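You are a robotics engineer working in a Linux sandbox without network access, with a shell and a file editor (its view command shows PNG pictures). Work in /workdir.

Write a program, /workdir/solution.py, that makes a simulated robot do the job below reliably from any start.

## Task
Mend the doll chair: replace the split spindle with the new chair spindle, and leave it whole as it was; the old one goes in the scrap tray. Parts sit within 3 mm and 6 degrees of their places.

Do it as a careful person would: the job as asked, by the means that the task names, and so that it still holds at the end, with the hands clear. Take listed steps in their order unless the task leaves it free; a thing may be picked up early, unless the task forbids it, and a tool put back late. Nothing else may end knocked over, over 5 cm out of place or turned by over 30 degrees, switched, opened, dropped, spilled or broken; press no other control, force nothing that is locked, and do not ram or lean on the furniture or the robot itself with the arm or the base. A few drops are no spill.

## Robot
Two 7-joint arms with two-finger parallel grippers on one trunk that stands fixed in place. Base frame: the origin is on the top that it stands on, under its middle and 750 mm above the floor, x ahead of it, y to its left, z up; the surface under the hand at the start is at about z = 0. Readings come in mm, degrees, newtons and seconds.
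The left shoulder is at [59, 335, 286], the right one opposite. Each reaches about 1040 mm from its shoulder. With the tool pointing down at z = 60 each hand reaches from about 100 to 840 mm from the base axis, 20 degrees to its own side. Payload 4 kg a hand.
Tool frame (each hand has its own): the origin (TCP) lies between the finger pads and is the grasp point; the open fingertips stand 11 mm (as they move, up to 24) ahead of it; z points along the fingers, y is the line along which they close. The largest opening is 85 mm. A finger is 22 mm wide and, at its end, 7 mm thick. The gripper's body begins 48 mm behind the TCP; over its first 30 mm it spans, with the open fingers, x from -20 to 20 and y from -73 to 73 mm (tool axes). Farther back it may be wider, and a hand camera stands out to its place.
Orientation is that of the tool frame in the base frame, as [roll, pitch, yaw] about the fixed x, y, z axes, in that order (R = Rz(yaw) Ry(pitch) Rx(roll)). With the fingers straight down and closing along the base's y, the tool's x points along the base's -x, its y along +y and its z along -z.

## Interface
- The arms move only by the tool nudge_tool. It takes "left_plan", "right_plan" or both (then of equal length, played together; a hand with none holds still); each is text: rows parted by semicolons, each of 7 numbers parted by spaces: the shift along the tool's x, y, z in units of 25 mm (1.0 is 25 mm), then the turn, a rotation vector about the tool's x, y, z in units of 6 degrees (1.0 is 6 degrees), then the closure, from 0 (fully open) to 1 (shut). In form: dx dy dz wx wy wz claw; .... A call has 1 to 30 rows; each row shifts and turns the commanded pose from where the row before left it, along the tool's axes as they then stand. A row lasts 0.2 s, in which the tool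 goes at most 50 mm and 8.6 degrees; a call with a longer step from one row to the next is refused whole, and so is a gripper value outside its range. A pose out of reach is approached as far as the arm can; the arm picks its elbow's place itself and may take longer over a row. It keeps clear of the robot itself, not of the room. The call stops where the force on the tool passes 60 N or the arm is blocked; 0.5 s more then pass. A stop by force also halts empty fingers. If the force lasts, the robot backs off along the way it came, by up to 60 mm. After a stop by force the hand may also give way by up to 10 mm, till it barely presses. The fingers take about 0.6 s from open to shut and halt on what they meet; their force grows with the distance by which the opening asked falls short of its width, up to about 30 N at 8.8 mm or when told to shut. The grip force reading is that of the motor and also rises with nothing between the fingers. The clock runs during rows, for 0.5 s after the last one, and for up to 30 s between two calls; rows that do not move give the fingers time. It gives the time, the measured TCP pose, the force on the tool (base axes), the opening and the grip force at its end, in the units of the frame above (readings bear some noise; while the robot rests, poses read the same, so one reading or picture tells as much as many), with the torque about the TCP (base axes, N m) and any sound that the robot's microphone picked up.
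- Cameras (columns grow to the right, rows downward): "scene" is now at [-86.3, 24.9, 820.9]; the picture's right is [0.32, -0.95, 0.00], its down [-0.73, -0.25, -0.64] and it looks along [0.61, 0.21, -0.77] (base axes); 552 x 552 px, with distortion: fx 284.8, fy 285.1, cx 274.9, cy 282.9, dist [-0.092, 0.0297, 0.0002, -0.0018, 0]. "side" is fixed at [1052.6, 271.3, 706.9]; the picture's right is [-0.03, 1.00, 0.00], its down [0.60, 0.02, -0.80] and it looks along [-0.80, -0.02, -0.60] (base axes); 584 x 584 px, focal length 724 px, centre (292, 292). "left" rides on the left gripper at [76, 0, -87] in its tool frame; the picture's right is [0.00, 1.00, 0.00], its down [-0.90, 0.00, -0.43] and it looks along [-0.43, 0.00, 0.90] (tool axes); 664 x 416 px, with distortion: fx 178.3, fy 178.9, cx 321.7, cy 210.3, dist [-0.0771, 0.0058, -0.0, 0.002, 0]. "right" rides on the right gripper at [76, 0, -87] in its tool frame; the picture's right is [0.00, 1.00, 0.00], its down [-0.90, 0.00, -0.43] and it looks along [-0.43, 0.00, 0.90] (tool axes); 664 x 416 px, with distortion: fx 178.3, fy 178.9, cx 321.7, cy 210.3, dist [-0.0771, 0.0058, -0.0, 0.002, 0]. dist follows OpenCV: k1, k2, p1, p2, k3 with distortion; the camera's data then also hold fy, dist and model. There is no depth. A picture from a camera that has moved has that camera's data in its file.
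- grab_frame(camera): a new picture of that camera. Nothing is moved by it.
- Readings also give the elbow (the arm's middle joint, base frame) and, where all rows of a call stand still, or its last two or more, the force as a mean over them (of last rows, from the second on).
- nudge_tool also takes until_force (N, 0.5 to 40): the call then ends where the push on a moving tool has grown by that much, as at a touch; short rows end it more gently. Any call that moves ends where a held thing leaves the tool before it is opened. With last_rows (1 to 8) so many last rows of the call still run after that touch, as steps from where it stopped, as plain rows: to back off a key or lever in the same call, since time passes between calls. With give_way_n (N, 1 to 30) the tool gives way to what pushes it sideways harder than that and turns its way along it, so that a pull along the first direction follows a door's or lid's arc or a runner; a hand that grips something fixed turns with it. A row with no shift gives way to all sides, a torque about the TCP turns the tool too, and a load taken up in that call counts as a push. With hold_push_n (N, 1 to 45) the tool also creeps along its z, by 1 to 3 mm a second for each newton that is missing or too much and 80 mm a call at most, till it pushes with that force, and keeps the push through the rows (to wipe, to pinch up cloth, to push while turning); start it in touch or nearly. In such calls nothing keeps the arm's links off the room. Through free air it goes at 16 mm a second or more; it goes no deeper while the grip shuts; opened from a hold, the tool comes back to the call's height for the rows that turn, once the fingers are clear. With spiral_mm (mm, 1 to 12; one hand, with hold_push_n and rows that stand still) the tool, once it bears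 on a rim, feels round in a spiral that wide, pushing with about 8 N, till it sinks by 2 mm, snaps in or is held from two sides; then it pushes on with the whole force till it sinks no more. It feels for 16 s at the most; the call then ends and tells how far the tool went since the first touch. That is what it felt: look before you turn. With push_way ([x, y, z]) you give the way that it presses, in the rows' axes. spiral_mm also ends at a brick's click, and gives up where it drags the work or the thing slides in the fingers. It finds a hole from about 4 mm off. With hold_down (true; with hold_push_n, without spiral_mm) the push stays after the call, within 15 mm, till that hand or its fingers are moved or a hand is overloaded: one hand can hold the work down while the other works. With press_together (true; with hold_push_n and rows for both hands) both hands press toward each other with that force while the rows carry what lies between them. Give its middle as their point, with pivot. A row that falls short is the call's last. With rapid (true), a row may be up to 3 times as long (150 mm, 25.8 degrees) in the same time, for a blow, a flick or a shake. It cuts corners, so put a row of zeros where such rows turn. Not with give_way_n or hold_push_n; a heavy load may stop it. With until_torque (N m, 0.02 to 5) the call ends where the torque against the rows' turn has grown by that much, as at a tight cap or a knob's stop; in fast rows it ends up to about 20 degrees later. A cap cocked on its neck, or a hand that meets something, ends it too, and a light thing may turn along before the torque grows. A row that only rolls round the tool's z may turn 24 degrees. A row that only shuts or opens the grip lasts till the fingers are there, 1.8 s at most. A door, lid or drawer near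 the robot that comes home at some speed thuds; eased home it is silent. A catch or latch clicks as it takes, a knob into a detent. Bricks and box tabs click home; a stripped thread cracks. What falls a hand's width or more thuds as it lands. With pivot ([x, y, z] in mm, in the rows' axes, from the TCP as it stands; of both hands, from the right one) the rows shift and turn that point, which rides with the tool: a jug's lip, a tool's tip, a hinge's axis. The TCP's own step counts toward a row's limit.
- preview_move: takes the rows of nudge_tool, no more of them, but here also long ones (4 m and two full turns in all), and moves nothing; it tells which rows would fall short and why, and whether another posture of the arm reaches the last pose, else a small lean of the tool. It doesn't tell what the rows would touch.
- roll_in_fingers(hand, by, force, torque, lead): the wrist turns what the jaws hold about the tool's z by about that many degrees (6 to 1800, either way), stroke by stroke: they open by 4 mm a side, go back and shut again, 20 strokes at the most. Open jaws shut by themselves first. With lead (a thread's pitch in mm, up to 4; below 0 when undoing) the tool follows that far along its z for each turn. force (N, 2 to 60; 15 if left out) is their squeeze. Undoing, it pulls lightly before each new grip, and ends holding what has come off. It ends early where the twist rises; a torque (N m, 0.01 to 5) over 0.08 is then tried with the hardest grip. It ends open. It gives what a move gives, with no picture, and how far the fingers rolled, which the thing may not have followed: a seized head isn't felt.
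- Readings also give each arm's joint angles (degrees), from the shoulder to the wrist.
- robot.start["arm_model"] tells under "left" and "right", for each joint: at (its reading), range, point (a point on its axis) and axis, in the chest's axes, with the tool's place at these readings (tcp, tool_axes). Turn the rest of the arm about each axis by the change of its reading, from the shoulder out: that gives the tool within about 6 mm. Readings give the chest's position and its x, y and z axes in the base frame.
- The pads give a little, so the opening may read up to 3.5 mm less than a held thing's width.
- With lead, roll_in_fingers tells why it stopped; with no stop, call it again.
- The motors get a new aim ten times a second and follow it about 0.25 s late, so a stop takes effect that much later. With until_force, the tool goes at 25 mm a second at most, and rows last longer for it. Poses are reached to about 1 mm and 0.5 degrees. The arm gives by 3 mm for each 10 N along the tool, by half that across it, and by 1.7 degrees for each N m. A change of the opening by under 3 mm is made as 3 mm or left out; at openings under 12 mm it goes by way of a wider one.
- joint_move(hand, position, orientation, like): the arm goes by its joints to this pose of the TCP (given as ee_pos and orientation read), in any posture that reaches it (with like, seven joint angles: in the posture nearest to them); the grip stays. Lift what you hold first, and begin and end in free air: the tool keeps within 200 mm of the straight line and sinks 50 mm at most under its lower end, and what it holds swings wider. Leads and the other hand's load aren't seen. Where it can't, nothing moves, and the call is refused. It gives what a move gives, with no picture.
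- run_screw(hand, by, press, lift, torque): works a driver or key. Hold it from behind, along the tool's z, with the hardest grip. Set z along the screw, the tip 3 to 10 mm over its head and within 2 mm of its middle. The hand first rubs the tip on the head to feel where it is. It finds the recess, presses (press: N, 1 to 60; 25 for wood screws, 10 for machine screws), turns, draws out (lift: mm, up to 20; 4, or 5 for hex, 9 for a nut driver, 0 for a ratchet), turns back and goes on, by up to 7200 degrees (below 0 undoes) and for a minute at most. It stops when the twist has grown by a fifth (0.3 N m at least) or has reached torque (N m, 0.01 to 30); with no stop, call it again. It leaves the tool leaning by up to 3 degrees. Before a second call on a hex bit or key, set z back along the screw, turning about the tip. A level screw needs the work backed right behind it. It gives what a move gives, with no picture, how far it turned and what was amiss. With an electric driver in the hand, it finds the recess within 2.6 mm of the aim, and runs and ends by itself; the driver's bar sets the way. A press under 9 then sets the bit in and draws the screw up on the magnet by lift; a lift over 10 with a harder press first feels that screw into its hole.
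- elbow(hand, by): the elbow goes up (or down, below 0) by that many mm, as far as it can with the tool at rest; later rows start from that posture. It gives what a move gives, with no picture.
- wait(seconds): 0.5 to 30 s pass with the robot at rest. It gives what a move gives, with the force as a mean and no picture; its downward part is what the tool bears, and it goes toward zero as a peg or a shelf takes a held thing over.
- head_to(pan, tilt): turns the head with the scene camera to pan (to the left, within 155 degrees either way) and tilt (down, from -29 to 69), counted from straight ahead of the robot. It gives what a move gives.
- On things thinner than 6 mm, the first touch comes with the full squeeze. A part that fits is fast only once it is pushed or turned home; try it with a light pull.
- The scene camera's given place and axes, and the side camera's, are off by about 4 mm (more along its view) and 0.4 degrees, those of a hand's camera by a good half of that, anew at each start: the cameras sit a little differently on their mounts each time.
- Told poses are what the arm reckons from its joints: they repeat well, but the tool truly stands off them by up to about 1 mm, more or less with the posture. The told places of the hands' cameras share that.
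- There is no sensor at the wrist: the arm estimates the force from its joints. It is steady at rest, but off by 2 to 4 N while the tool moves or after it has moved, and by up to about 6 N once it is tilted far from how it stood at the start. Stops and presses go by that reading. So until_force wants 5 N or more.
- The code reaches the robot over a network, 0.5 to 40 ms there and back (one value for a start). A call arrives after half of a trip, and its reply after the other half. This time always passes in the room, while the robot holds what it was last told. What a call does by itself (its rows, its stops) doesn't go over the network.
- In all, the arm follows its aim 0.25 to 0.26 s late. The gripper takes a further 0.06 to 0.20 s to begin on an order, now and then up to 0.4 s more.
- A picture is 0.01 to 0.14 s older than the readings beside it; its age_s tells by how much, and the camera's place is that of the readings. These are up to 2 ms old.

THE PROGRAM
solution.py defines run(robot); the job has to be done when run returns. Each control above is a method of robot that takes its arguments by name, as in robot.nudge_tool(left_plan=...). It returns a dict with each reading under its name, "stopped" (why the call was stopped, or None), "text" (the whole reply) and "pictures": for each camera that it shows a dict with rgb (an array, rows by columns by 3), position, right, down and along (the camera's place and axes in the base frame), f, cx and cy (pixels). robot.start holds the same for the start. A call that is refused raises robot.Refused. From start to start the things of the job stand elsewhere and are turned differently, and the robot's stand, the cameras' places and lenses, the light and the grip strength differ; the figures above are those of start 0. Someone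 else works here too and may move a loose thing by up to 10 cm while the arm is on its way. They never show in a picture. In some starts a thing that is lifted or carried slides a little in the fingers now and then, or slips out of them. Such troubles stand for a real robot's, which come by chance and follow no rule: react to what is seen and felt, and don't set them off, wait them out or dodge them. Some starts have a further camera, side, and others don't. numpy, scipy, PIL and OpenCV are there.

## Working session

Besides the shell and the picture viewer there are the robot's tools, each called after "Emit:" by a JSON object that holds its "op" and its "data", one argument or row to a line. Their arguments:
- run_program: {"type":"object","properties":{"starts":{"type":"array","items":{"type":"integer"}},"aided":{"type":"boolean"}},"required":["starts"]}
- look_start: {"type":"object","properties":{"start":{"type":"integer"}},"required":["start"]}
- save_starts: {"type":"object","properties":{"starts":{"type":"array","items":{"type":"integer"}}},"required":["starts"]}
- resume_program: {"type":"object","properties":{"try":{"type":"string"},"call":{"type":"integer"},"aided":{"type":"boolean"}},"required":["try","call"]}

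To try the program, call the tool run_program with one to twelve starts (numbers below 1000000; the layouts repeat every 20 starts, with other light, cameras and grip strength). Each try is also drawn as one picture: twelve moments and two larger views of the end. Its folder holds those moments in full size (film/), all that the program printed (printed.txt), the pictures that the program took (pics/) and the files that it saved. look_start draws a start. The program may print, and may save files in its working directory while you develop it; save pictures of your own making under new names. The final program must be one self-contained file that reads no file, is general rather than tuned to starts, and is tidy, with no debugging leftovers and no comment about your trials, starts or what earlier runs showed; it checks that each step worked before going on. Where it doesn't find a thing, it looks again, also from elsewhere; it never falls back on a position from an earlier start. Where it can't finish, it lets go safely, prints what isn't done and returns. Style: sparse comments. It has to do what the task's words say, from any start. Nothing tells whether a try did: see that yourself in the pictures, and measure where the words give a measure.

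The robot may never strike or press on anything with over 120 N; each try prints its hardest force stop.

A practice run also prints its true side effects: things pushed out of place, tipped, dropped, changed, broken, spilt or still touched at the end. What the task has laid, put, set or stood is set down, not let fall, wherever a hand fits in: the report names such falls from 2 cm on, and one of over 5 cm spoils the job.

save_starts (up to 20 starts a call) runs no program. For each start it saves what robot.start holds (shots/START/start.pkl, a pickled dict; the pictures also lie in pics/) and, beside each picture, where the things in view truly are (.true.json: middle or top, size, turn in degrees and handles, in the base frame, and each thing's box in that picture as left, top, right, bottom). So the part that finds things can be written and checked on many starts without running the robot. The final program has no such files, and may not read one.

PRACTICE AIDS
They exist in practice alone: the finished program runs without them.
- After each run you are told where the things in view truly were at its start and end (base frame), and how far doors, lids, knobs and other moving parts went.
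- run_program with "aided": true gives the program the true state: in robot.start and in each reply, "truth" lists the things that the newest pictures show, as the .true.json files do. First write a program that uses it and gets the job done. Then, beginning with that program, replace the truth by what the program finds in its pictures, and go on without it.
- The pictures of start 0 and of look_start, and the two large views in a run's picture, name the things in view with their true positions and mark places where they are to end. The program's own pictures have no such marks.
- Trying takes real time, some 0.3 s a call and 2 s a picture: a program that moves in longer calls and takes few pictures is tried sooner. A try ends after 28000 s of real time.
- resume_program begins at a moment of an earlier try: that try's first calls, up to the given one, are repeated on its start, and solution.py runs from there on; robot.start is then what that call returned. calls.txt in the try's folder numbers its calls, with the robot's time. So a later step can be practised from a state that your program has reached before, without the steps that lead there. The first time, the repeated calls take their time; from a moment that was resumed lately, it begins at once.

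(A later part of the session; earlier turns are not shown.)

View /workdir/pics/a.png

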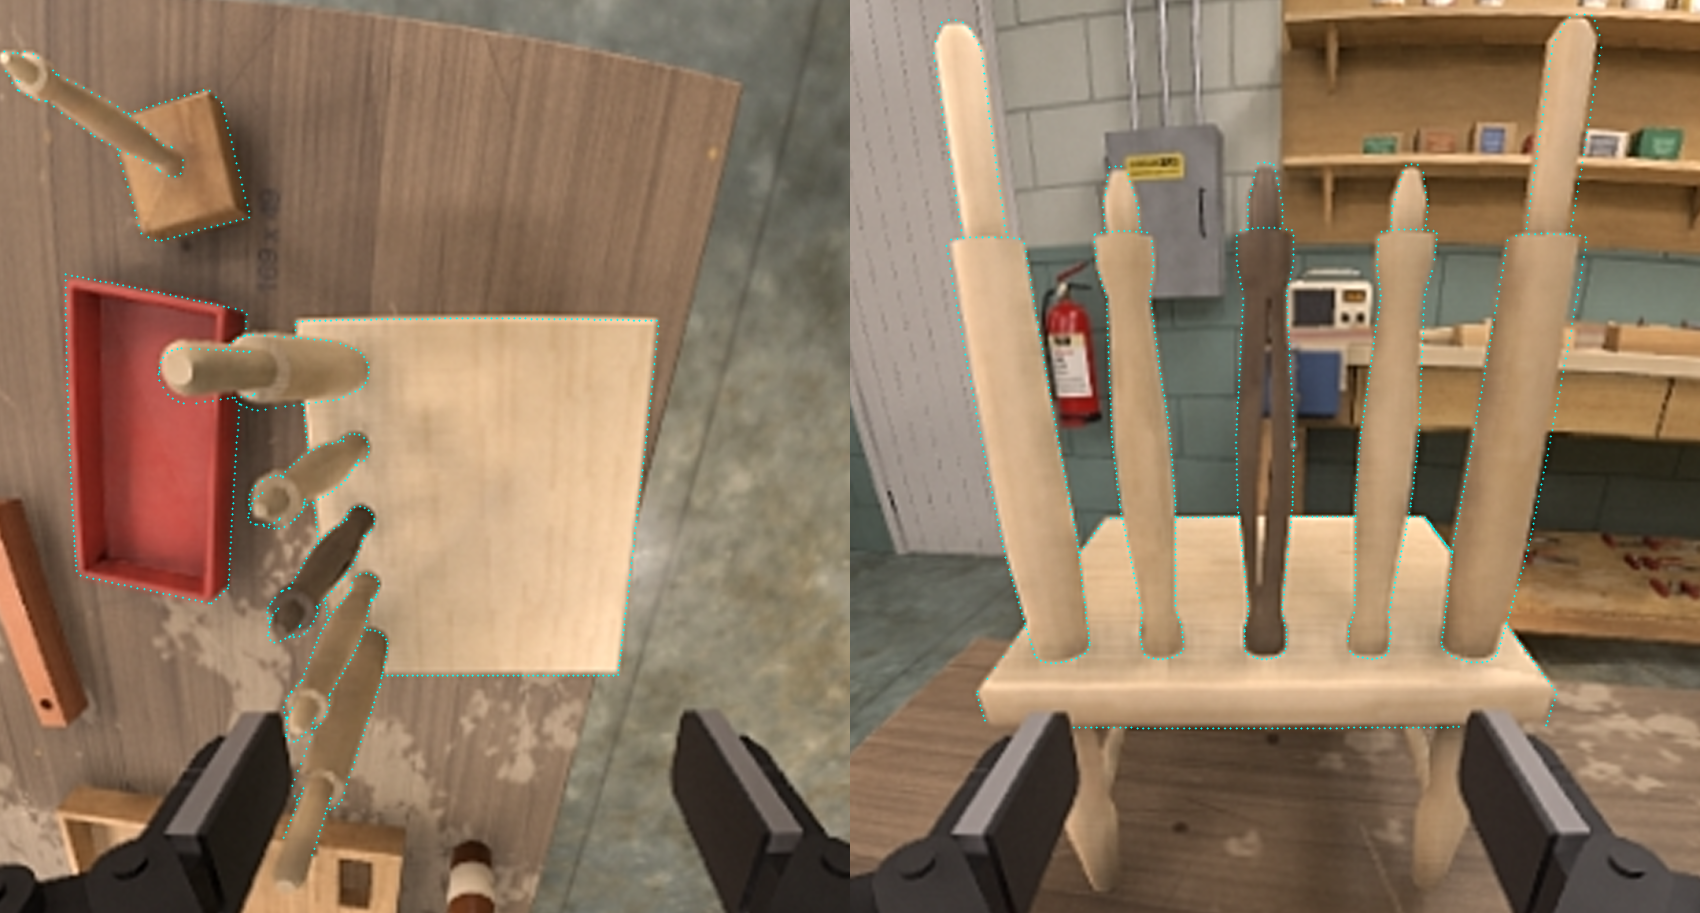

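View /workdir/pics/b.png

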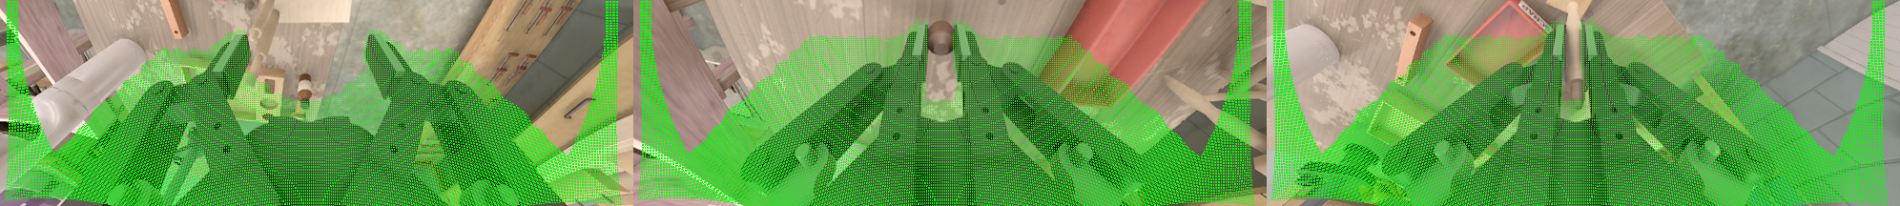

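```bash
cd /workdir; ls; ls dev runs; cat dev/10_geometry.py; cat dev/20_vision.py
```

```text
dev
pics
runs
shots
solution.py
start0
tools_dump.py
dev:
10_geometry.py
20_vision.py
mont.py
overlay.py
p1.py
p2.py
p3.py
p4.py
p5.py
p6.py
probe_lib.py
rect.py
t1.py

runs:
002_start0
003_start0
004_start0
005_start0
006_start0
007_start0
008_start0
009_start0
010_start0
011_start0
012_start0
"""Mend the doll chair: swap its split spindle for the new one and put it together again.

The left hand does the work and measures with its camera; the right hand holds the chair
down while the snap-fit finials are pulled off. Lengths are in mm, angles in degrees.
"""
import itertools

import cv2
import numpy as np
from scipy.optimize import least_squares
from scipy.spatial.transform import Rotation

UP = np.array([0.0, 0.0, 1.0])


def spin(axis, degrees):
    return Rotation.from_euler(axis, degrees, degrees=True).as_matrix()


def wrap(angle, period=360.0):
    return (angle + period / 2) % period - period / 2


def bearing(vector):
    return float(np.degrees(np.arctan2(vector[1], vector[0])))


def flat(angle):
    return np.array([np.cos(np.radians(angle)), np.sin(np.radians(angle)), 0.0])


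def norm(vectors):
    return np.linalg.norm(vectors, axis=-1)


class Pose:
    """A rigid frame. pose @ other chains frames, pose(points) maps points out of it."""

    def __init__(self, p=(0, 0, 0), R=None):
        self.p = np.array(p, float)
        self.R = np.eye(3) if R is None else np.array(R, float)

    def __matmul__(self, other):
        return Pose(self(other.p), self.R @ other.R)

    def __call__(self, points):
        return np.asarray(points, float) @ self.R.T + self.p

    def inv(self):
        return Pose(-self.p @ self.R, self.R.T)

    def moved(self, shift):
        return Pose(self.p + shift, self.R)

    def stepped(self, six):
        """Shifted and turned in its own axes."""
        return self @ Pose(six[:3], Rotation.from_rotvec(six[3:], degrees=True).as_matrix())

    def gap(self, other):
        """Distance and angle to another frame."""
        turn = Rotation.from_matrix(self.R.T @ other.R).magnitude()
        return float(norm(self.p - other.p)), float(np.degrees(turn))

    @property
    def yaw(self):
        return bearing(self.R[:, 0])

    @property
    def lean(self):
        return float(np.degrees(np.arccos(min(1.0, abs(self.R[2, 2])))))


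def upright(x, y, z=0.0, yaw=0.0):
    return Pose([x, y, z], spin("z", yaw))


class Shape:
    """A solid of stacked rings: round ones (z, radius) or square ones (z, half x, half y)."""

    def __init__(self, colour, rings):
        self.colour = colour
        self.rings = rings = np.array(rings, float)
        self.round = rings.shape[1] == 2
        if self.round:
            outline = np.array([flat(a)[:2] for a in range(0, 360, 15)])
        else:
            outline = np.array([[1, 1], [-1, 1], [-1, -1], [1, -1]])
        self.half = np.r_[np.broadcast_to(rings[:, 1:].max(0), 2), np.abs(rings[:, 0]).max()]
        grid = np.array([np.c_[outline * ring[1:], np.full(len(outline), ring[0])] for ring in rings])
        ahead = np.roll(grid, -1, 1)
        sides = np.cross(ahead[:-1] - grid[:-1], grid[1:] - grid[:-1])
        cap = np.broadcast_to(UP, (1, len(outline), 3))
        faces = np.concatenate([-cap, sides, cap])

        def joined(around, along):
            return np.concatenate([around.reshape(-1, 3), along.reshape(-1, 3)])

        self.starts, self.ends = joined(grid, grid[:-1]), joined(ahead, grid[1:])
        self.faces = joined(faces[:-1], sides), joined(faces[1:], np.roll(sides, 1, 1))

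    def inside(self, points, grow=0.0):
        z, (x, y) = points[..., 2], np.abs(np.moveaxis(points[..., :2], -1, 0))
        heights = self.rings[:, 0]
        wide = np.interp(z, heights, self.rings[:, 1]) + grow
        if self.round:
            within = np.hypot(x, y) < wide
        else:
            within = (x < wide) & (y < np.interp(z, heights, self.rings[:, 2]) + grow)
        return within & (z > heights[0] - grow) & (z < heights[-1] + grow)

    def outline(self, eye, spacing):
        """Points on the silhouette seen from eye, their tangents and outward directions."""
        ray = eye - self.starts
        first, second = (np.sum(normal * ray, 1) > 0 for normal in self.faces)
        edges = np.flatnonzero(first != second)
        spans = (self.ends - self.starts)[edges]
        seen = np.cumsum(norm(np.cross(spans, ray[edges])) / norm(ray[edges]) ** 2)
        marks = np.arange(spacing / 2, seen[-1], spacing)
        where = np.interp(marks, np.r_[0, seen], np.arange(len(seen) + 1))
        index = where.astype(int)
        outward = sum(f[edges] / norm(f[edges])[:, None] for f in self.faces)
        points = self.starts[edges][index] + (where - index)[:, None] * spans[index]
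        return points, (spans / norm(spans)[:, None])[index], outward[index]


def mirrored(rings):
    return [(-z, *size) for z, *size in reversed(rings)] + list(rings)


SPINDLE_RINGS = mirrored([(8, 7), (39, 4.7), (45, 6), (51, 6), (51.1, 3.6), (56, 3.6), (63, 1.7)])
SPINDLE = Shape("maple", SPINDLE_RINGS)
SPLIT = Shape("split", SPINDLE_RINGS)
FINIAL = Shape("walnut", [(-11.5, 10.4), (5, 10.4), (11.5, 5)])
RAIL = Shape("cherry", mirrored([(13, 78, 10)]))
SEAT = Shape("maple", mirrored([(5.5, 78, 70), (7.5, 76, 68)]))
POST = Shape("maple", [(-70, 8), (-38, 9.5), (32, 8), (32.1, 4.5), (66, 4.5), (70, 2.5)])
TRAY = Shape("red", mirrored([(13.5, 42.5, 82.5), (15, 41, 81)]))
HOLDER = Shape("oak", mirrored([(8.5, 26, 26), (10, 24.5, 24.5)]))


CAMERA_SPOT = np.array([76.0, 0.0, -87.0])


def fingertip(opening):
    """How far the fingertips stand ahead of the TCP."""
    return float(np.interp(opening, [0, 21, 43, 65, 85], [24.4, 24.0, 22.0, 17.5, 11.0]))


def in_gripper(points, opening):
    """Which points, in tool axes, lie in the fingers, their links or the gripper's body."""
    x, y, z = np.abs(points[..., 0]), np.abs(points[..., 1]), points[..., 2]
    tip, gap = fingertip(opening), opening / 2
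    pads = (z < tip + 2) & (x < 13) & (y > gap - 0.5) & (y < gap + 10 + 0.4 * (tip - z))
    links = (z < tip - 30) & (x < 21) & (y < 78) & (y > np.interp(z, [-48, tip - 30], [5, gap]))
    body = ((z < -46) & (x < 22) & (y < 75)) | ((z < -70) & (np.hypot(x, y) < 42))
    return (z > -150) & (pads | links | body)


class View:
    """One picture with its camera, and what of the robot stands in its way."""

    def __init__(self, picture, grip=None, balls=()):
        self.rgb = picture["rgb"].astype(np.float32)
        axes = np.column_stack([picture["right"], picture["down"], picture["along"]])
        self.told = self.camera = Pose(picture["position"], Rotation.from_matrix(axes).as_matrix())
        self.focal = np.array([picture["f"], picture.get("fy", picture["f"])])
        self.centre = np.array([picture["cx"], picture["cy"]]) - 0.5
        self.dist = picture.get("dist", np.zeros(5))
        self.grip, self.balls = grip, np.reshape(balls, (-1, 4))
        self.tone = np.log(self.rgb + 12)

    def project(self, points, camera=None):
        local = (camera or self.camera).inv()(points)
        x, y = np.moveaxis(local[..., :2] / np.maximum(local[..., 2:], 1.0), -1, 0)
        k1, k2, p1, p2, k3 = self.dist
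        r = np.minimum(x * x + y * y, 8.0)
        scale = 1 + r * (k1 + r * (k2 + r * k3))
        bent = [x * scale + 2 * p1 * x * y + p2 * (r + 2 * x * x),
                y * scale + 2 * p2 * x * y + p1 * (r + 2 * y * y)]
        return np.stack(bent, -1) * self.focal + self.centre

    @staticmethod
    def sample(image, pixels):
        grid = pixels.astype(np.float32).reshape(-1, pixels.shape[-2], 2)
        found = cv2.remap(image, grid, None, cv2.INTER_LINEAR, borderMode=cv2.BORDER_REPLICATE)
        return found.reshape(pixels.shape[:-1] + image.shape[2:])

    def sees(self, points, bodies=()):
        """Which points are in the picture, with neither the robot nor one of bodies before them."""
        pixels = self.project(points)
        seen = np.all((pixels > 3) & (pixels < np.array(self.rgb.shape[1::-1]) - 4), -1)
        rays = points - self.camera.p
        depth = norm(rays)
        rays = rays / depth[:, None]
        seen &= rays @ self.camera.R[:, 2] > 0.4
        for *centre, radius in self.balls:
            reach = centre - self.camera.p
            nearest = np.clip(rays @ reach, 0, depth)
            seen &= norm(nearest[:, None] * rays - reach) > radius
        if self.grip:
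            tool, opening = self.grip
            some = np.flatnonzero(seen & (pixels[:, 1] > self.centre[1]))
            steps = np.minimum(np.arange(30.0, 175.0, 5.0), depth[some, None])
            path = tool.inv()(self.camera.p + steps[..., None] * rays[some, None])
            seen[some] = ~in_gripper(path, opening).any(1)
        for shape, pose in bodies:
            reach = pose.p - self.camera.p
            some = np.flatnonzero(seen & (norm(np.cross(rays, reach)) < norm(shape.half) + 1))
            steps = (rays[some] @ reach)[:, None] + np.linspace(-1, 1, 64) * norm(shape.half)
            steps = np.minimum(steps, depth[some, None] - 1)
            path = pose.inv()(self.camera.p + steps[..., None] * rays[some, None])
            seen[some] = ~shape.inside(path, -0.25).any(1)
        return seen

    def outline(self, bodies, index):
        """A body's visible silhouette: its points in its own frame, their pixels and normals."""
        shape, pose = bodies[index]
        local, tangents, outward = shape.outline(pose.inv()(self.camera.p), 1.5 / self.focal[0])
        points = pose(local)
        pixels = self.project(points)
        along = self.project(pose(local + 0.1 * tangents)) - pixels
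        normals = along[:, ::-1] * [1, -1] / (norm(along)[:, None] + 1e-9)
        away = self.project(pose(local + 0.1 * outward)) - pixels
        normals *= np.sign(np.sum(normals * away, 1))[:, None]
        seen = self.sees(points, bodies)
        return local[seen], pixels[seen], normals[seen]
```

```bash
cd /workdir; cat dev/probe_lib.py; cat dev/overlay.py; cat dev/t1.py; cat dev/mont.py; cat dev/p6.py
```

```text
import numpy as np, pickle
from scipy.spatial.transform import Rotation as Rot

def down(yaw, tilt=0.0):
    return (Rot.from_euler('z', yaw, degrees=True) * Rot.from_euler('xyz', [180, 0, 180], degrees=True) * Rot.from_euler('y', tilt, degrees=True)).as_matrix()

class Arm:
    def __init__(s, robot, hand='left'):
        s.r = robot; s.h = hand; s.last = robot.start; s.claw = 1 - robot.start[hand + '_grip_width'] / 85.3; s.claw = float(np.clip(s.claw, 0, 1)); s.n = 0
        s.shots = []; s.cp, s.cR = s.p, s.R
    @property
    def p(s): return np.array(s.last[s.h + '_ee_pos'], float)
    @property
    def R(s): return Rot.from_euler('xyz', s.last[s.h + '_orientation'], degrees=True).as_matrix()
    def show(s, tag):
        l = s.last; h = s.h
        heard = [x for x in l['text'].split('\n') if x.startswith('heard')]
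        if not s.quiet or heard or l['stopped']: print(tag, l[h + '_ee_pos'], 'F', l[h + '_force'], 'w', l[h + '_grip_width'], (l['stopped'] or '')[:90], heard or '')
    quiet = False
    def go(s, p, R=None, claw=None, step=30, turn=7, tag='', **kw):
        R = s.cR if R is None else R; p = np.array(p, float)
        if claw is not None: s.claw = claw
        p0, R0 = s.cp, s.cR
        rv = Rot.from_matrix(R0.T @ R).as_rotvec()
        n = max(1, int(np.ceil(np.linalg.norm(p - p0) / step)), int(np.ceil(np.degrees(np.linalg.norm(rv)) / turn)))
        rows = []
        for i in range(n):
            Ri = R0 @ Rot.from_rotvec(rv * i / n).as_matrix()
            d = Ri.T @ (np.array(p) - p0) / n / 25
            w = np.degrees(rv) / n / 6
            rows.append(' '.join('%.4f' % v for v in [*d, *w, s.claw]))
        for i in range(0, n, 30):
            s.last = s.r.nudge_tool(**{s.h + '_plan': ';'.join(rows[i:i + 30])}, **kw)
            if s.last['stopped']: break
        s.cp, s.cR = (s.p, s.R) if s.last['stopped'] or 'as far as' in s.last['text'] else (p, R)
        s.show(tag)
        return s.last
    def rows(s, text, tag='', **kw):
        s.last = s.r.nudge_tool(**{s.h + '_plan': text}, **kw); s.show('rows ' + tag); return s.last
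    def grip(s, claw):
        s.claw = claw
        return s.rows('0 0 0 0 0 0 %.4f' % claw, 'grip')
    def snap(s, cams=('left',)):
        for c in cams:
            o = s.r.grab_frame(camera=c)
            s.shots.append(dict(cam=c, pic=o['pictures'][c], p=s.p, R=s.R, truth=o.get('truth'), w=s.last[s.h + '_grip_width']))
        pickle.dump(s.shots, open('shots.pkl', 'wb'))
        return o
    def truth(s, *names):
        o = s.snap()
        for t in o['truth']:
            if any(n in t['name'] for n in names): print('     T', t['name'], t.get('centre'), t['yaw'], t.get('tilt'))
    def wait(s, t=0.5):
        s.last = s.r.wait(seconds=t); s.show('wait')
def W(w): return 1 - w / 85.3
import pickle,numpy as np,cv2,json,glob
from PIL import Image
def truth_of(i):
    T={}
    for f in glob.glob(f'/workdir/shots/{i}/pics/*.true.json'):
        for t in json.load(open(f))['things']: T[(t['name'],tuple(t.get('centre',t.get('top'))))]=t
    return list(T.values())
def draw(view,bodies,k=4,box=None,mount=None):
    im=cv2.resize(view.rgb.astype(np.uint8),None,fx=k,fy=k,interpolation=cv2.INTER_CUBIC); allp=[]
    for b in range(len(bodies)):
        P,px,n=view.outline(bodies,b)
        allp.append(px)
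        for q in px: cv2.circle(im,tuple(np.round((q+.5)*k-.5).astype(int)),1,(0,255,255),-1)
    if box is None:
        a=np.vstack(allp); box=[*(a.min(0)-12),*(a.max(0)+12)]
    x0,y0,x1,y1=[max(0,int(v*k)) for v in box]
    return im[y0:y1,x0:x1]
def sheet(ims,name,cols=3,maxw=1900):
    w=max(i.shape[1] for i in ims);h=max(i.shape[0] for i in ims)
    M=np.zeros((h*((len(ims)+cols-1)//cols),w*cols,3),np.uint8)
    for k,i in enumerate(ims): M[k//cols*h:k//cols*h+i.shape[0],k%cols*w:k%cols*w+i.shape[1]]=i
    if M.shape[1]>maxw: M=cv2.resize(M,None,fx=maxw/M.shape[1],fy=maxw/M.shape[1],interpolation=cv2.INTER_AREA)
    Image.fromarray(M).save('/workdir/pics/'+name)
exec(open('10_geometry.py').read()); exec(open('20_vision.py').read()); exec(open('overlay.py').read())
S=pickle.load(open('../runs/012_start0/shots.pkl','rb')); S2=pickle.load(open('../runs/011_start0/shots.pkl','rb'))
def V(s): return View(s['pic'],(Pose(s['p'],s['R']),s['w']))
C=upright(555,248.7,0,53.2)
B=[(SEAT,C@upright(0,-50,95.5))]+[(POST,C@upright(u,0,173)) for u in(-60,60)]+[(SPINDLE,C@upright(u,0,154)) for u in(-30,0,30)]
B2=B+[(TRAY,upright(459,346,15,130)),(HOLDER,upright(571,433,10,63)),(SPINDLE,upright(571,433,71))]
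ims=[draw(V(S[0]),B2,4,(170,10,440,300)),draw(V(S[4]),B,4,(190,10,460,300))]
for s in (S[0],S2[1],S[12]):
    v=V(s); yy,xx=np.mgrid[0:416,0:664]
    g=np.stack(np.meshgrid(np.linspace(-2.4,2.4,400),np.linspace(-.2,1.5,150)),-1).reshape(-1,2); P=v.camera(np.c_[g,np.ones(len(g))]*400)
    px=v.project(P); ok=v.sees(P); im=(255*(v.rgb/255)**.6).astype(np.uint8)
    for q in px[~ok].astype(int):
        if 0<=q[0]<664 and 0<=q[1]<416: im[q[1],q[0]]=(0,255,0)
    ims.append(im[200:])
sheet(ims[:2],'a.png',2,1700); sheet(ims[2:],'b.png',3)
import sys,numpy as np
from PIL import Image
# mont.py out cols scale crop(x0,y0,x1,y1 or -) files...
out,cols,scale,crop=sys.argv[1],int(sys.argv[2]),float(sys.argv[3]),sys.argv[4]
ims=[]
for f in sys.argv[5:]:
    im=Image.open(f).convert('RGB')
    if crop!='-': im=im.crop(tuple(int(v) for v in crop.split(',')))
    ims.append(im.resize((int(im.width*scale),int(im.height*scale)),Image.BICUBIC))
w=max(i.width for i in ims);h=max(i.height for i in ims)
M=Image.new('RGB',(w*cols,h*((len(ims)+cols-1)//cols)))
for k,i in enumerate(ims): M.paste(i,(k%cols*w,k//cols*h))
M.save('/workdir/pics/'+out)
def run(robot):
    a = Arm(robot); a.claw = 0; a.quiet = True
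    b = Arm(robot, 'right'); b.claw = 1; b.quiet = True
    b.go(b.cp + [0, 0, 100]); b.go([420, -100, 350])
    c = np.array([555., 248.5, 0]); yaw = 53.2
    u = np.array([np.cos(np.radians(yaw)), np.sin(np.radians(yaw)), 0]); v = np.array([-u[1], u[0], 0]); Z = np.array([0, 0, 1.])
    def cam(pos, R):
        a.go(pos - R @ [76, 0, -87], R); a.snap(); print(np.round(a.p - a.cp, 1), a.last['left_joint angles'])
    a.go(c + 330 * Z, down(yaw - 180))
    cam(c + 340 * Z - 50 * v + 60 * u, down(yaw - 180))
    a.go(c + 330 * Z, down(yaw - 270))
    cam(c + 350 * Z - 100 * v, down(yaw - 270))
    a.go(c + 330 * Z + 60 * v, down(yaw - 270))
    R = down(yaw - 270, 70)
    a.go(c + 300 * Z + 80 * v, R)
    cam(c + 260 * Z + 150 * v, R)
    R = down(yaw - 270, 85)
    cam(c + 215 * Z + 130 * v, R)
    cam(c + 190 * Z + 140 * v, R)
    a.go(a.cp + 150 * Z)
    a.go([520, 400, 300], down(-150))
    h = np.array([571., 433, 0])
    a.go(h + 200 * Z, down(-150)); a.snap()
    a.go(h + 170 * Z, down(-150)); a.snap()
    a.go(h + 170 * Z, down(-90)); a.snap()
    for z in (140, 125, 110, 95):
        a.grip(W(35)); a.go(h + z * Z, step=10); a.grip(1); print(z, a.last['left_grip_width']); a.snap()
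    a.go(h + 130 * Z, step=10); a.snap(); a.go(h + 200 * Z); a.snap(('left', 'side'))
```

View /workdir/start0/pics/000_scene.png

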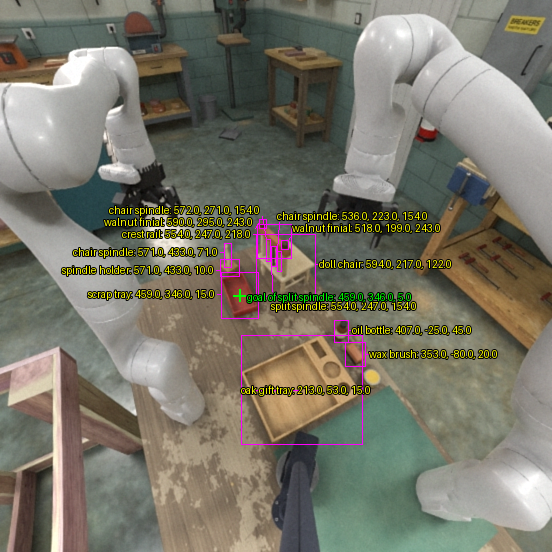

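```bash
cd /workdir/dev; python3 mont.py a.png 4 0.85 - ../shots/{0,1,2,3,4,5,6,7,8,9,10,11}/pics/*scene.png; ls ../shots/0/pics; python3 - <<'E'
import json
t=json.load(open('/workdir/shots/0/pics/000_scene.true.json'))
for x in t['things']: print(x)
E
```

```text
000_left.json
000_left.png
000_left.true.json
000_right.json
000_right.png
000_right.true.json
000_scene.json
000_scene.png
000_scene.true.json
000_side.json
000_side.png
000_side.true.json
{'name': 'doll chair', 'centre': [594.0, 217.0, 122.0], 'size': [156.0, 140.0, 243.0], 'yaw': 54.0, 'tilt': 0, 'foot_top_z': [0.0, 243.0], 'box': [256, 234, 315, 296]}
{'name': 'chair spindle', 'centre': [536.0, 223.0, 154.0], 'size': [14.0, 14.0, 126.0], 'yaw': 54.0, 'tilt': 0, 'foot_top_z': [91.0, 217.0], 'box': [277, 251, 281, 271]}
{'name': 'chair spindle', 'centre': [571.0, 433.0, 71.0], 'size': [14.0, 14.0, 126.0], 'yaw': 63.0, 'tilt': 0, 'foot_top_z': [8.0, 134.0], 'box': [224, 243, 231, 267]}
{'name': 'chair spindle', 'centre': [572.0, 271.0, 154.0], 'size': [14.0, 14.0, 126.0], 'yaw': 54.0, 'tilt': 0, 'foot_top_z': [91.0, 217.0], 'box': [266, 239, 270, 261]}
{'name': 'crest rail', 'centre': [554.0, 247.0, 218.0], 'size': [156.0, 20.0, 26.0], 'yaw': 54.0, 'tilt': 0, 'foot_top_z': [205.0, 231.0], 'box': [257, 224, 291, 258]}
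{'name': 'walnut finial', 'centre': [518.0, 199.0, 243.0], 'size': [21.0, 21.0, 23.0], 'yaw': 54.0, 'tilt': 0, 'foot_top_z': [231.0, 254.0], 'box': [281, 240, 288, 249]}
{'name': 'walnut finial', 'centre': [590.0, 295.0, 243.0], 'size': [21.0, 21.0, 23.0], 'yaw': 54.0, 'tilt': 0, 'foot_top_z': [231.0, 254.0], 'box': [259, 219, 266, 228]}
{'name': 'split spindle', 'centre': [554.0, 247.0, 154.0], 'size': [14.0, 14.0, 126.0], 'yaw': 54.0, 'tilt': 0, 'foot_top_z': [91.0, 217.0], 'box': [271, 246, 276, 266]}
{'name': 'chair scrap', 'top': [459.0, 346.0, 5.0], 'size': [75.0, 155.0], 'yaw': 130.0}
{'name': 'oil bottle', 'centre': [407.0, -25.0, 45.0], 'size': [35.0, 35.0, 89.0], 'yaw': 45.0, 'tilt': 0, 'foot_top_z': [0.0, 89.0], 'box': [334, 320, 348, 342]}
{'name': 'scrap tray', 'centre': [459.0, 346.0, 15.0], 'size': [85.0, 165.0, 30.0], 'yaw': 130.0, 'tilt': 0, 'foot_top_z': [0.0, 30.0], 'box': [221, 272, 258, 318]}
{'name': 'wax brush', 'centre': [353.0, -80.0, 20.0], 'size': [60.0, 28.0, 40.0], 'yaw': 45.0, 'tilt': 0, 'foot_top_z': [0.0, 40.0], 'box': [345, 342, 365, 366]}
{'name': 'spindle holder', 'centre': [571.0, 433.0, 10.0], 'size': [52.0, 52.0, 20.0], 'yaw': 63.0, 'tilt': 0, 'foot_top_z': [0.0, 20.0], 'box': [220, 259, 239, 276]}
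{'name': 'oak gift tray', 'centre': [213.0, 53.0, 15.0], 'size': [206.0, 272.0, 30.0], 'yaw': 45.0, 'tilt': 0, 'foot_top_z': [0.0, 30.0], 'box': [241, 335, 362, 444]}
```

View /workdir/pics/a.png

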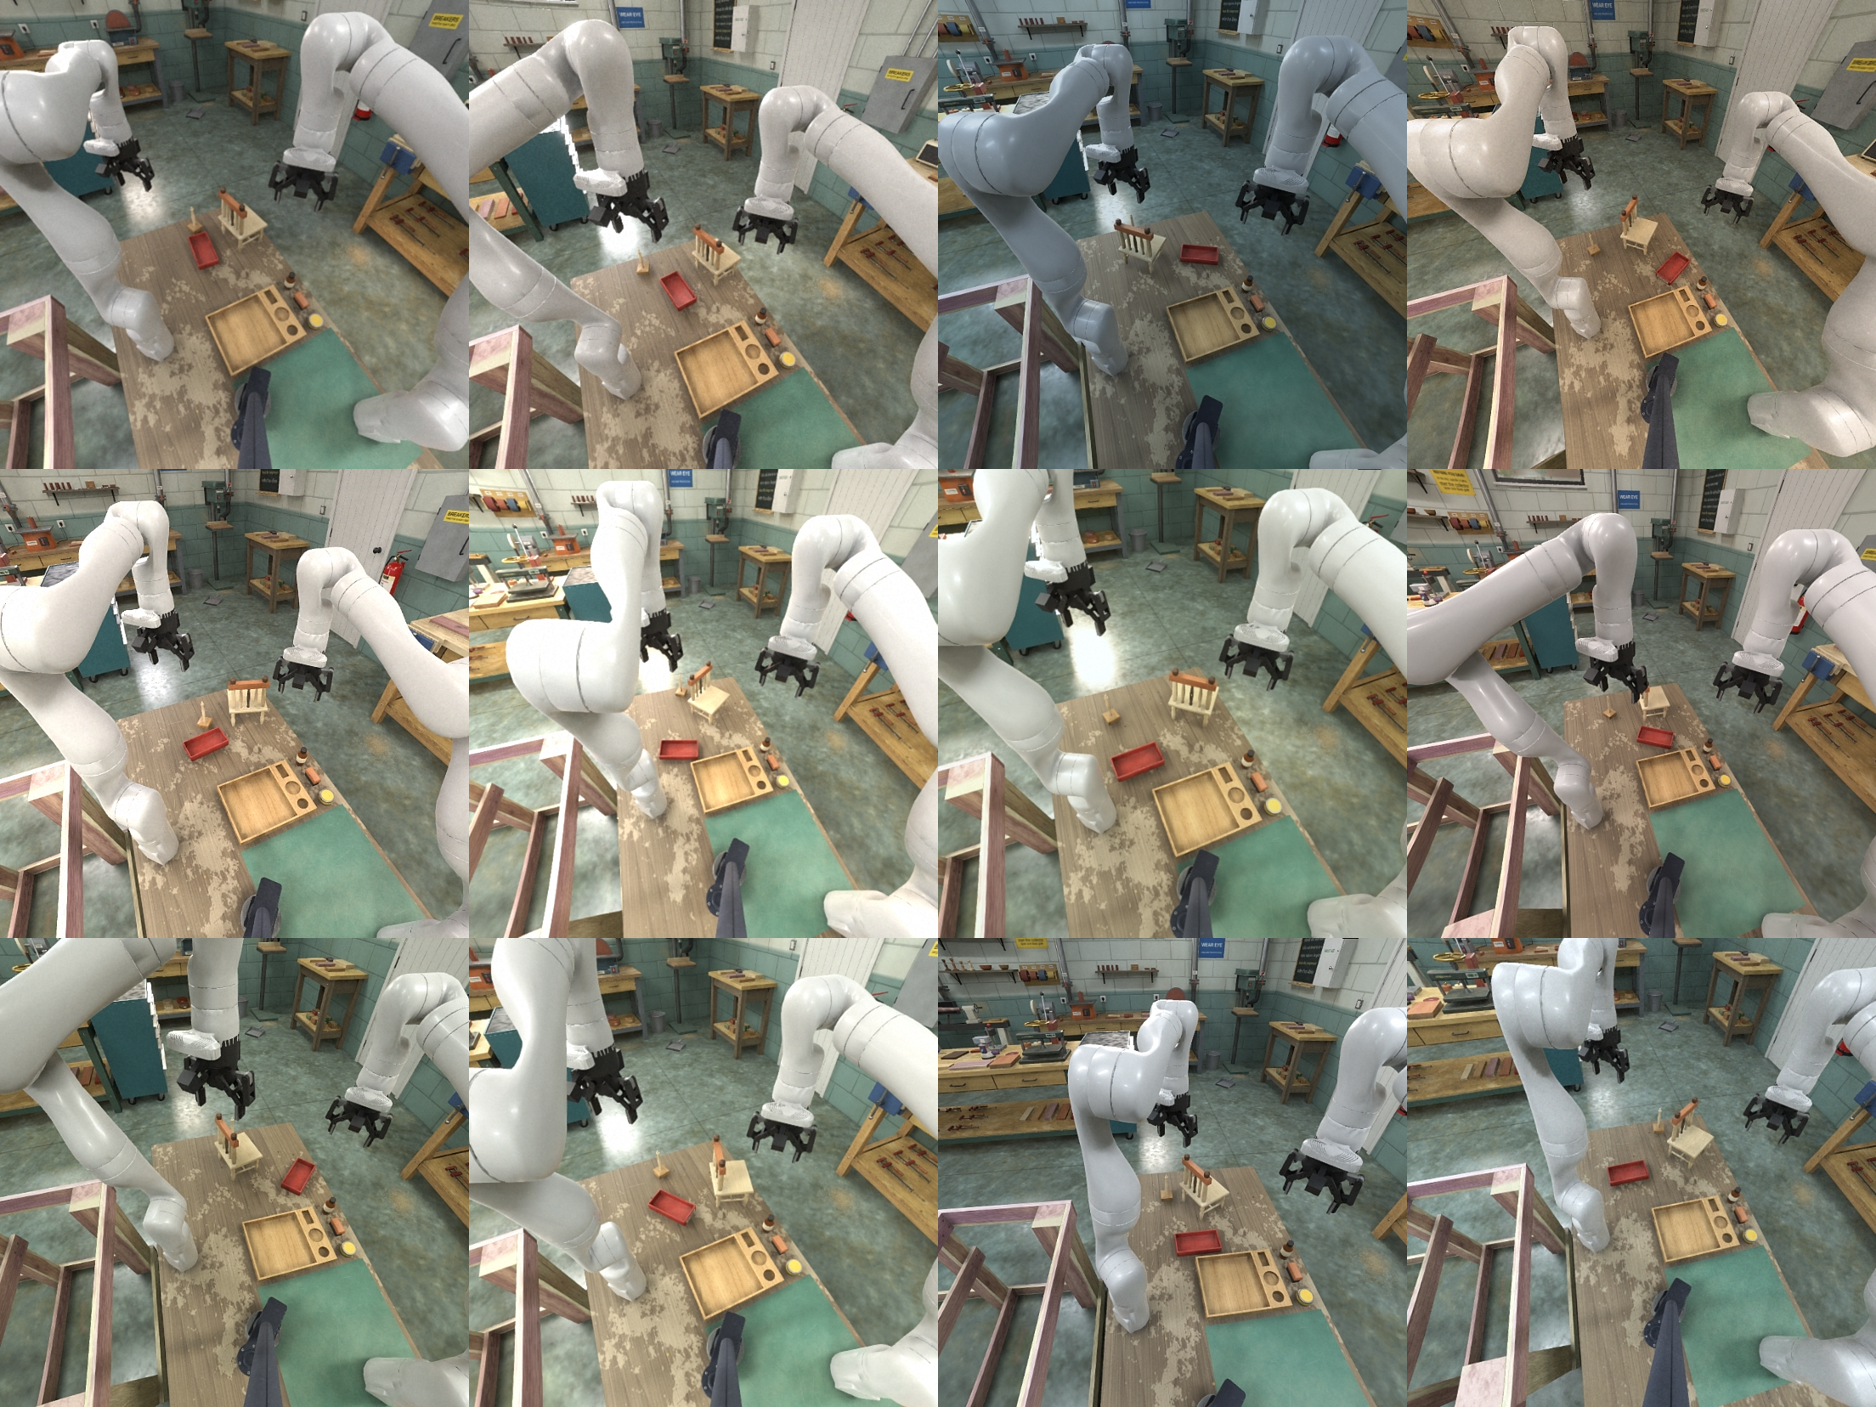

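```bash
cd /workdir/dev; python3 mont.py a.png 3 0.95 - ../shots/{0,1,2,3,4,5,6,7,8,9,10,12}/pics/*left.png; ls ../runs/011_start0/pics ../runs/012_start0/pics | head -80; python3 mont.py b.png 3 0.95 - $(ls ../runs/011_start0/pics/*left.png | head -15)
```

```text
../runs/011_start0/pics:
033_left.json
033_left.png
037_left.json
037_left.png
042_left.json
042_left.png
045_left.json
045_left.png
051_left.json
051_left.png
055_left.json
055_left.png
060_left.json
060_left.png
064_left.json
064_left.png
067_left.json
067_left.png
078_left.json
078_left.png
079_side.json
079_side.png
086_left.json
086_left.png
090_left.json
090_left.png
091_side.json
091_side.png
094_left.json
094_left.png
096_left.json
096_left.png
098_left.json
098_left.png
099_side.json
099_side.png
106_left.json
106_left.png
107_side.json
107_side.png
109_left.json
109_left.png
110_side.json
110_side.png
112_left.json
112_left.png
113_side.json
113_side.png

../runs/012_start0/pics:
093_side.json
093_side.png
100_left.json
100_left.png
104_left.json
104_left.png
109_left.json
109_left.png
111_left.json
111_left.png
113_left.json
113_left.png
118_left.json
118_left.png
120_left.json
120_left.png
122_left.json
122_left.png
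127_left.json
127_left.png
131_left.json
131_left.png
136_left.json
136_left.png
140_left.json
140_left.png
142_left.json
142_left.png
144_left.json
```

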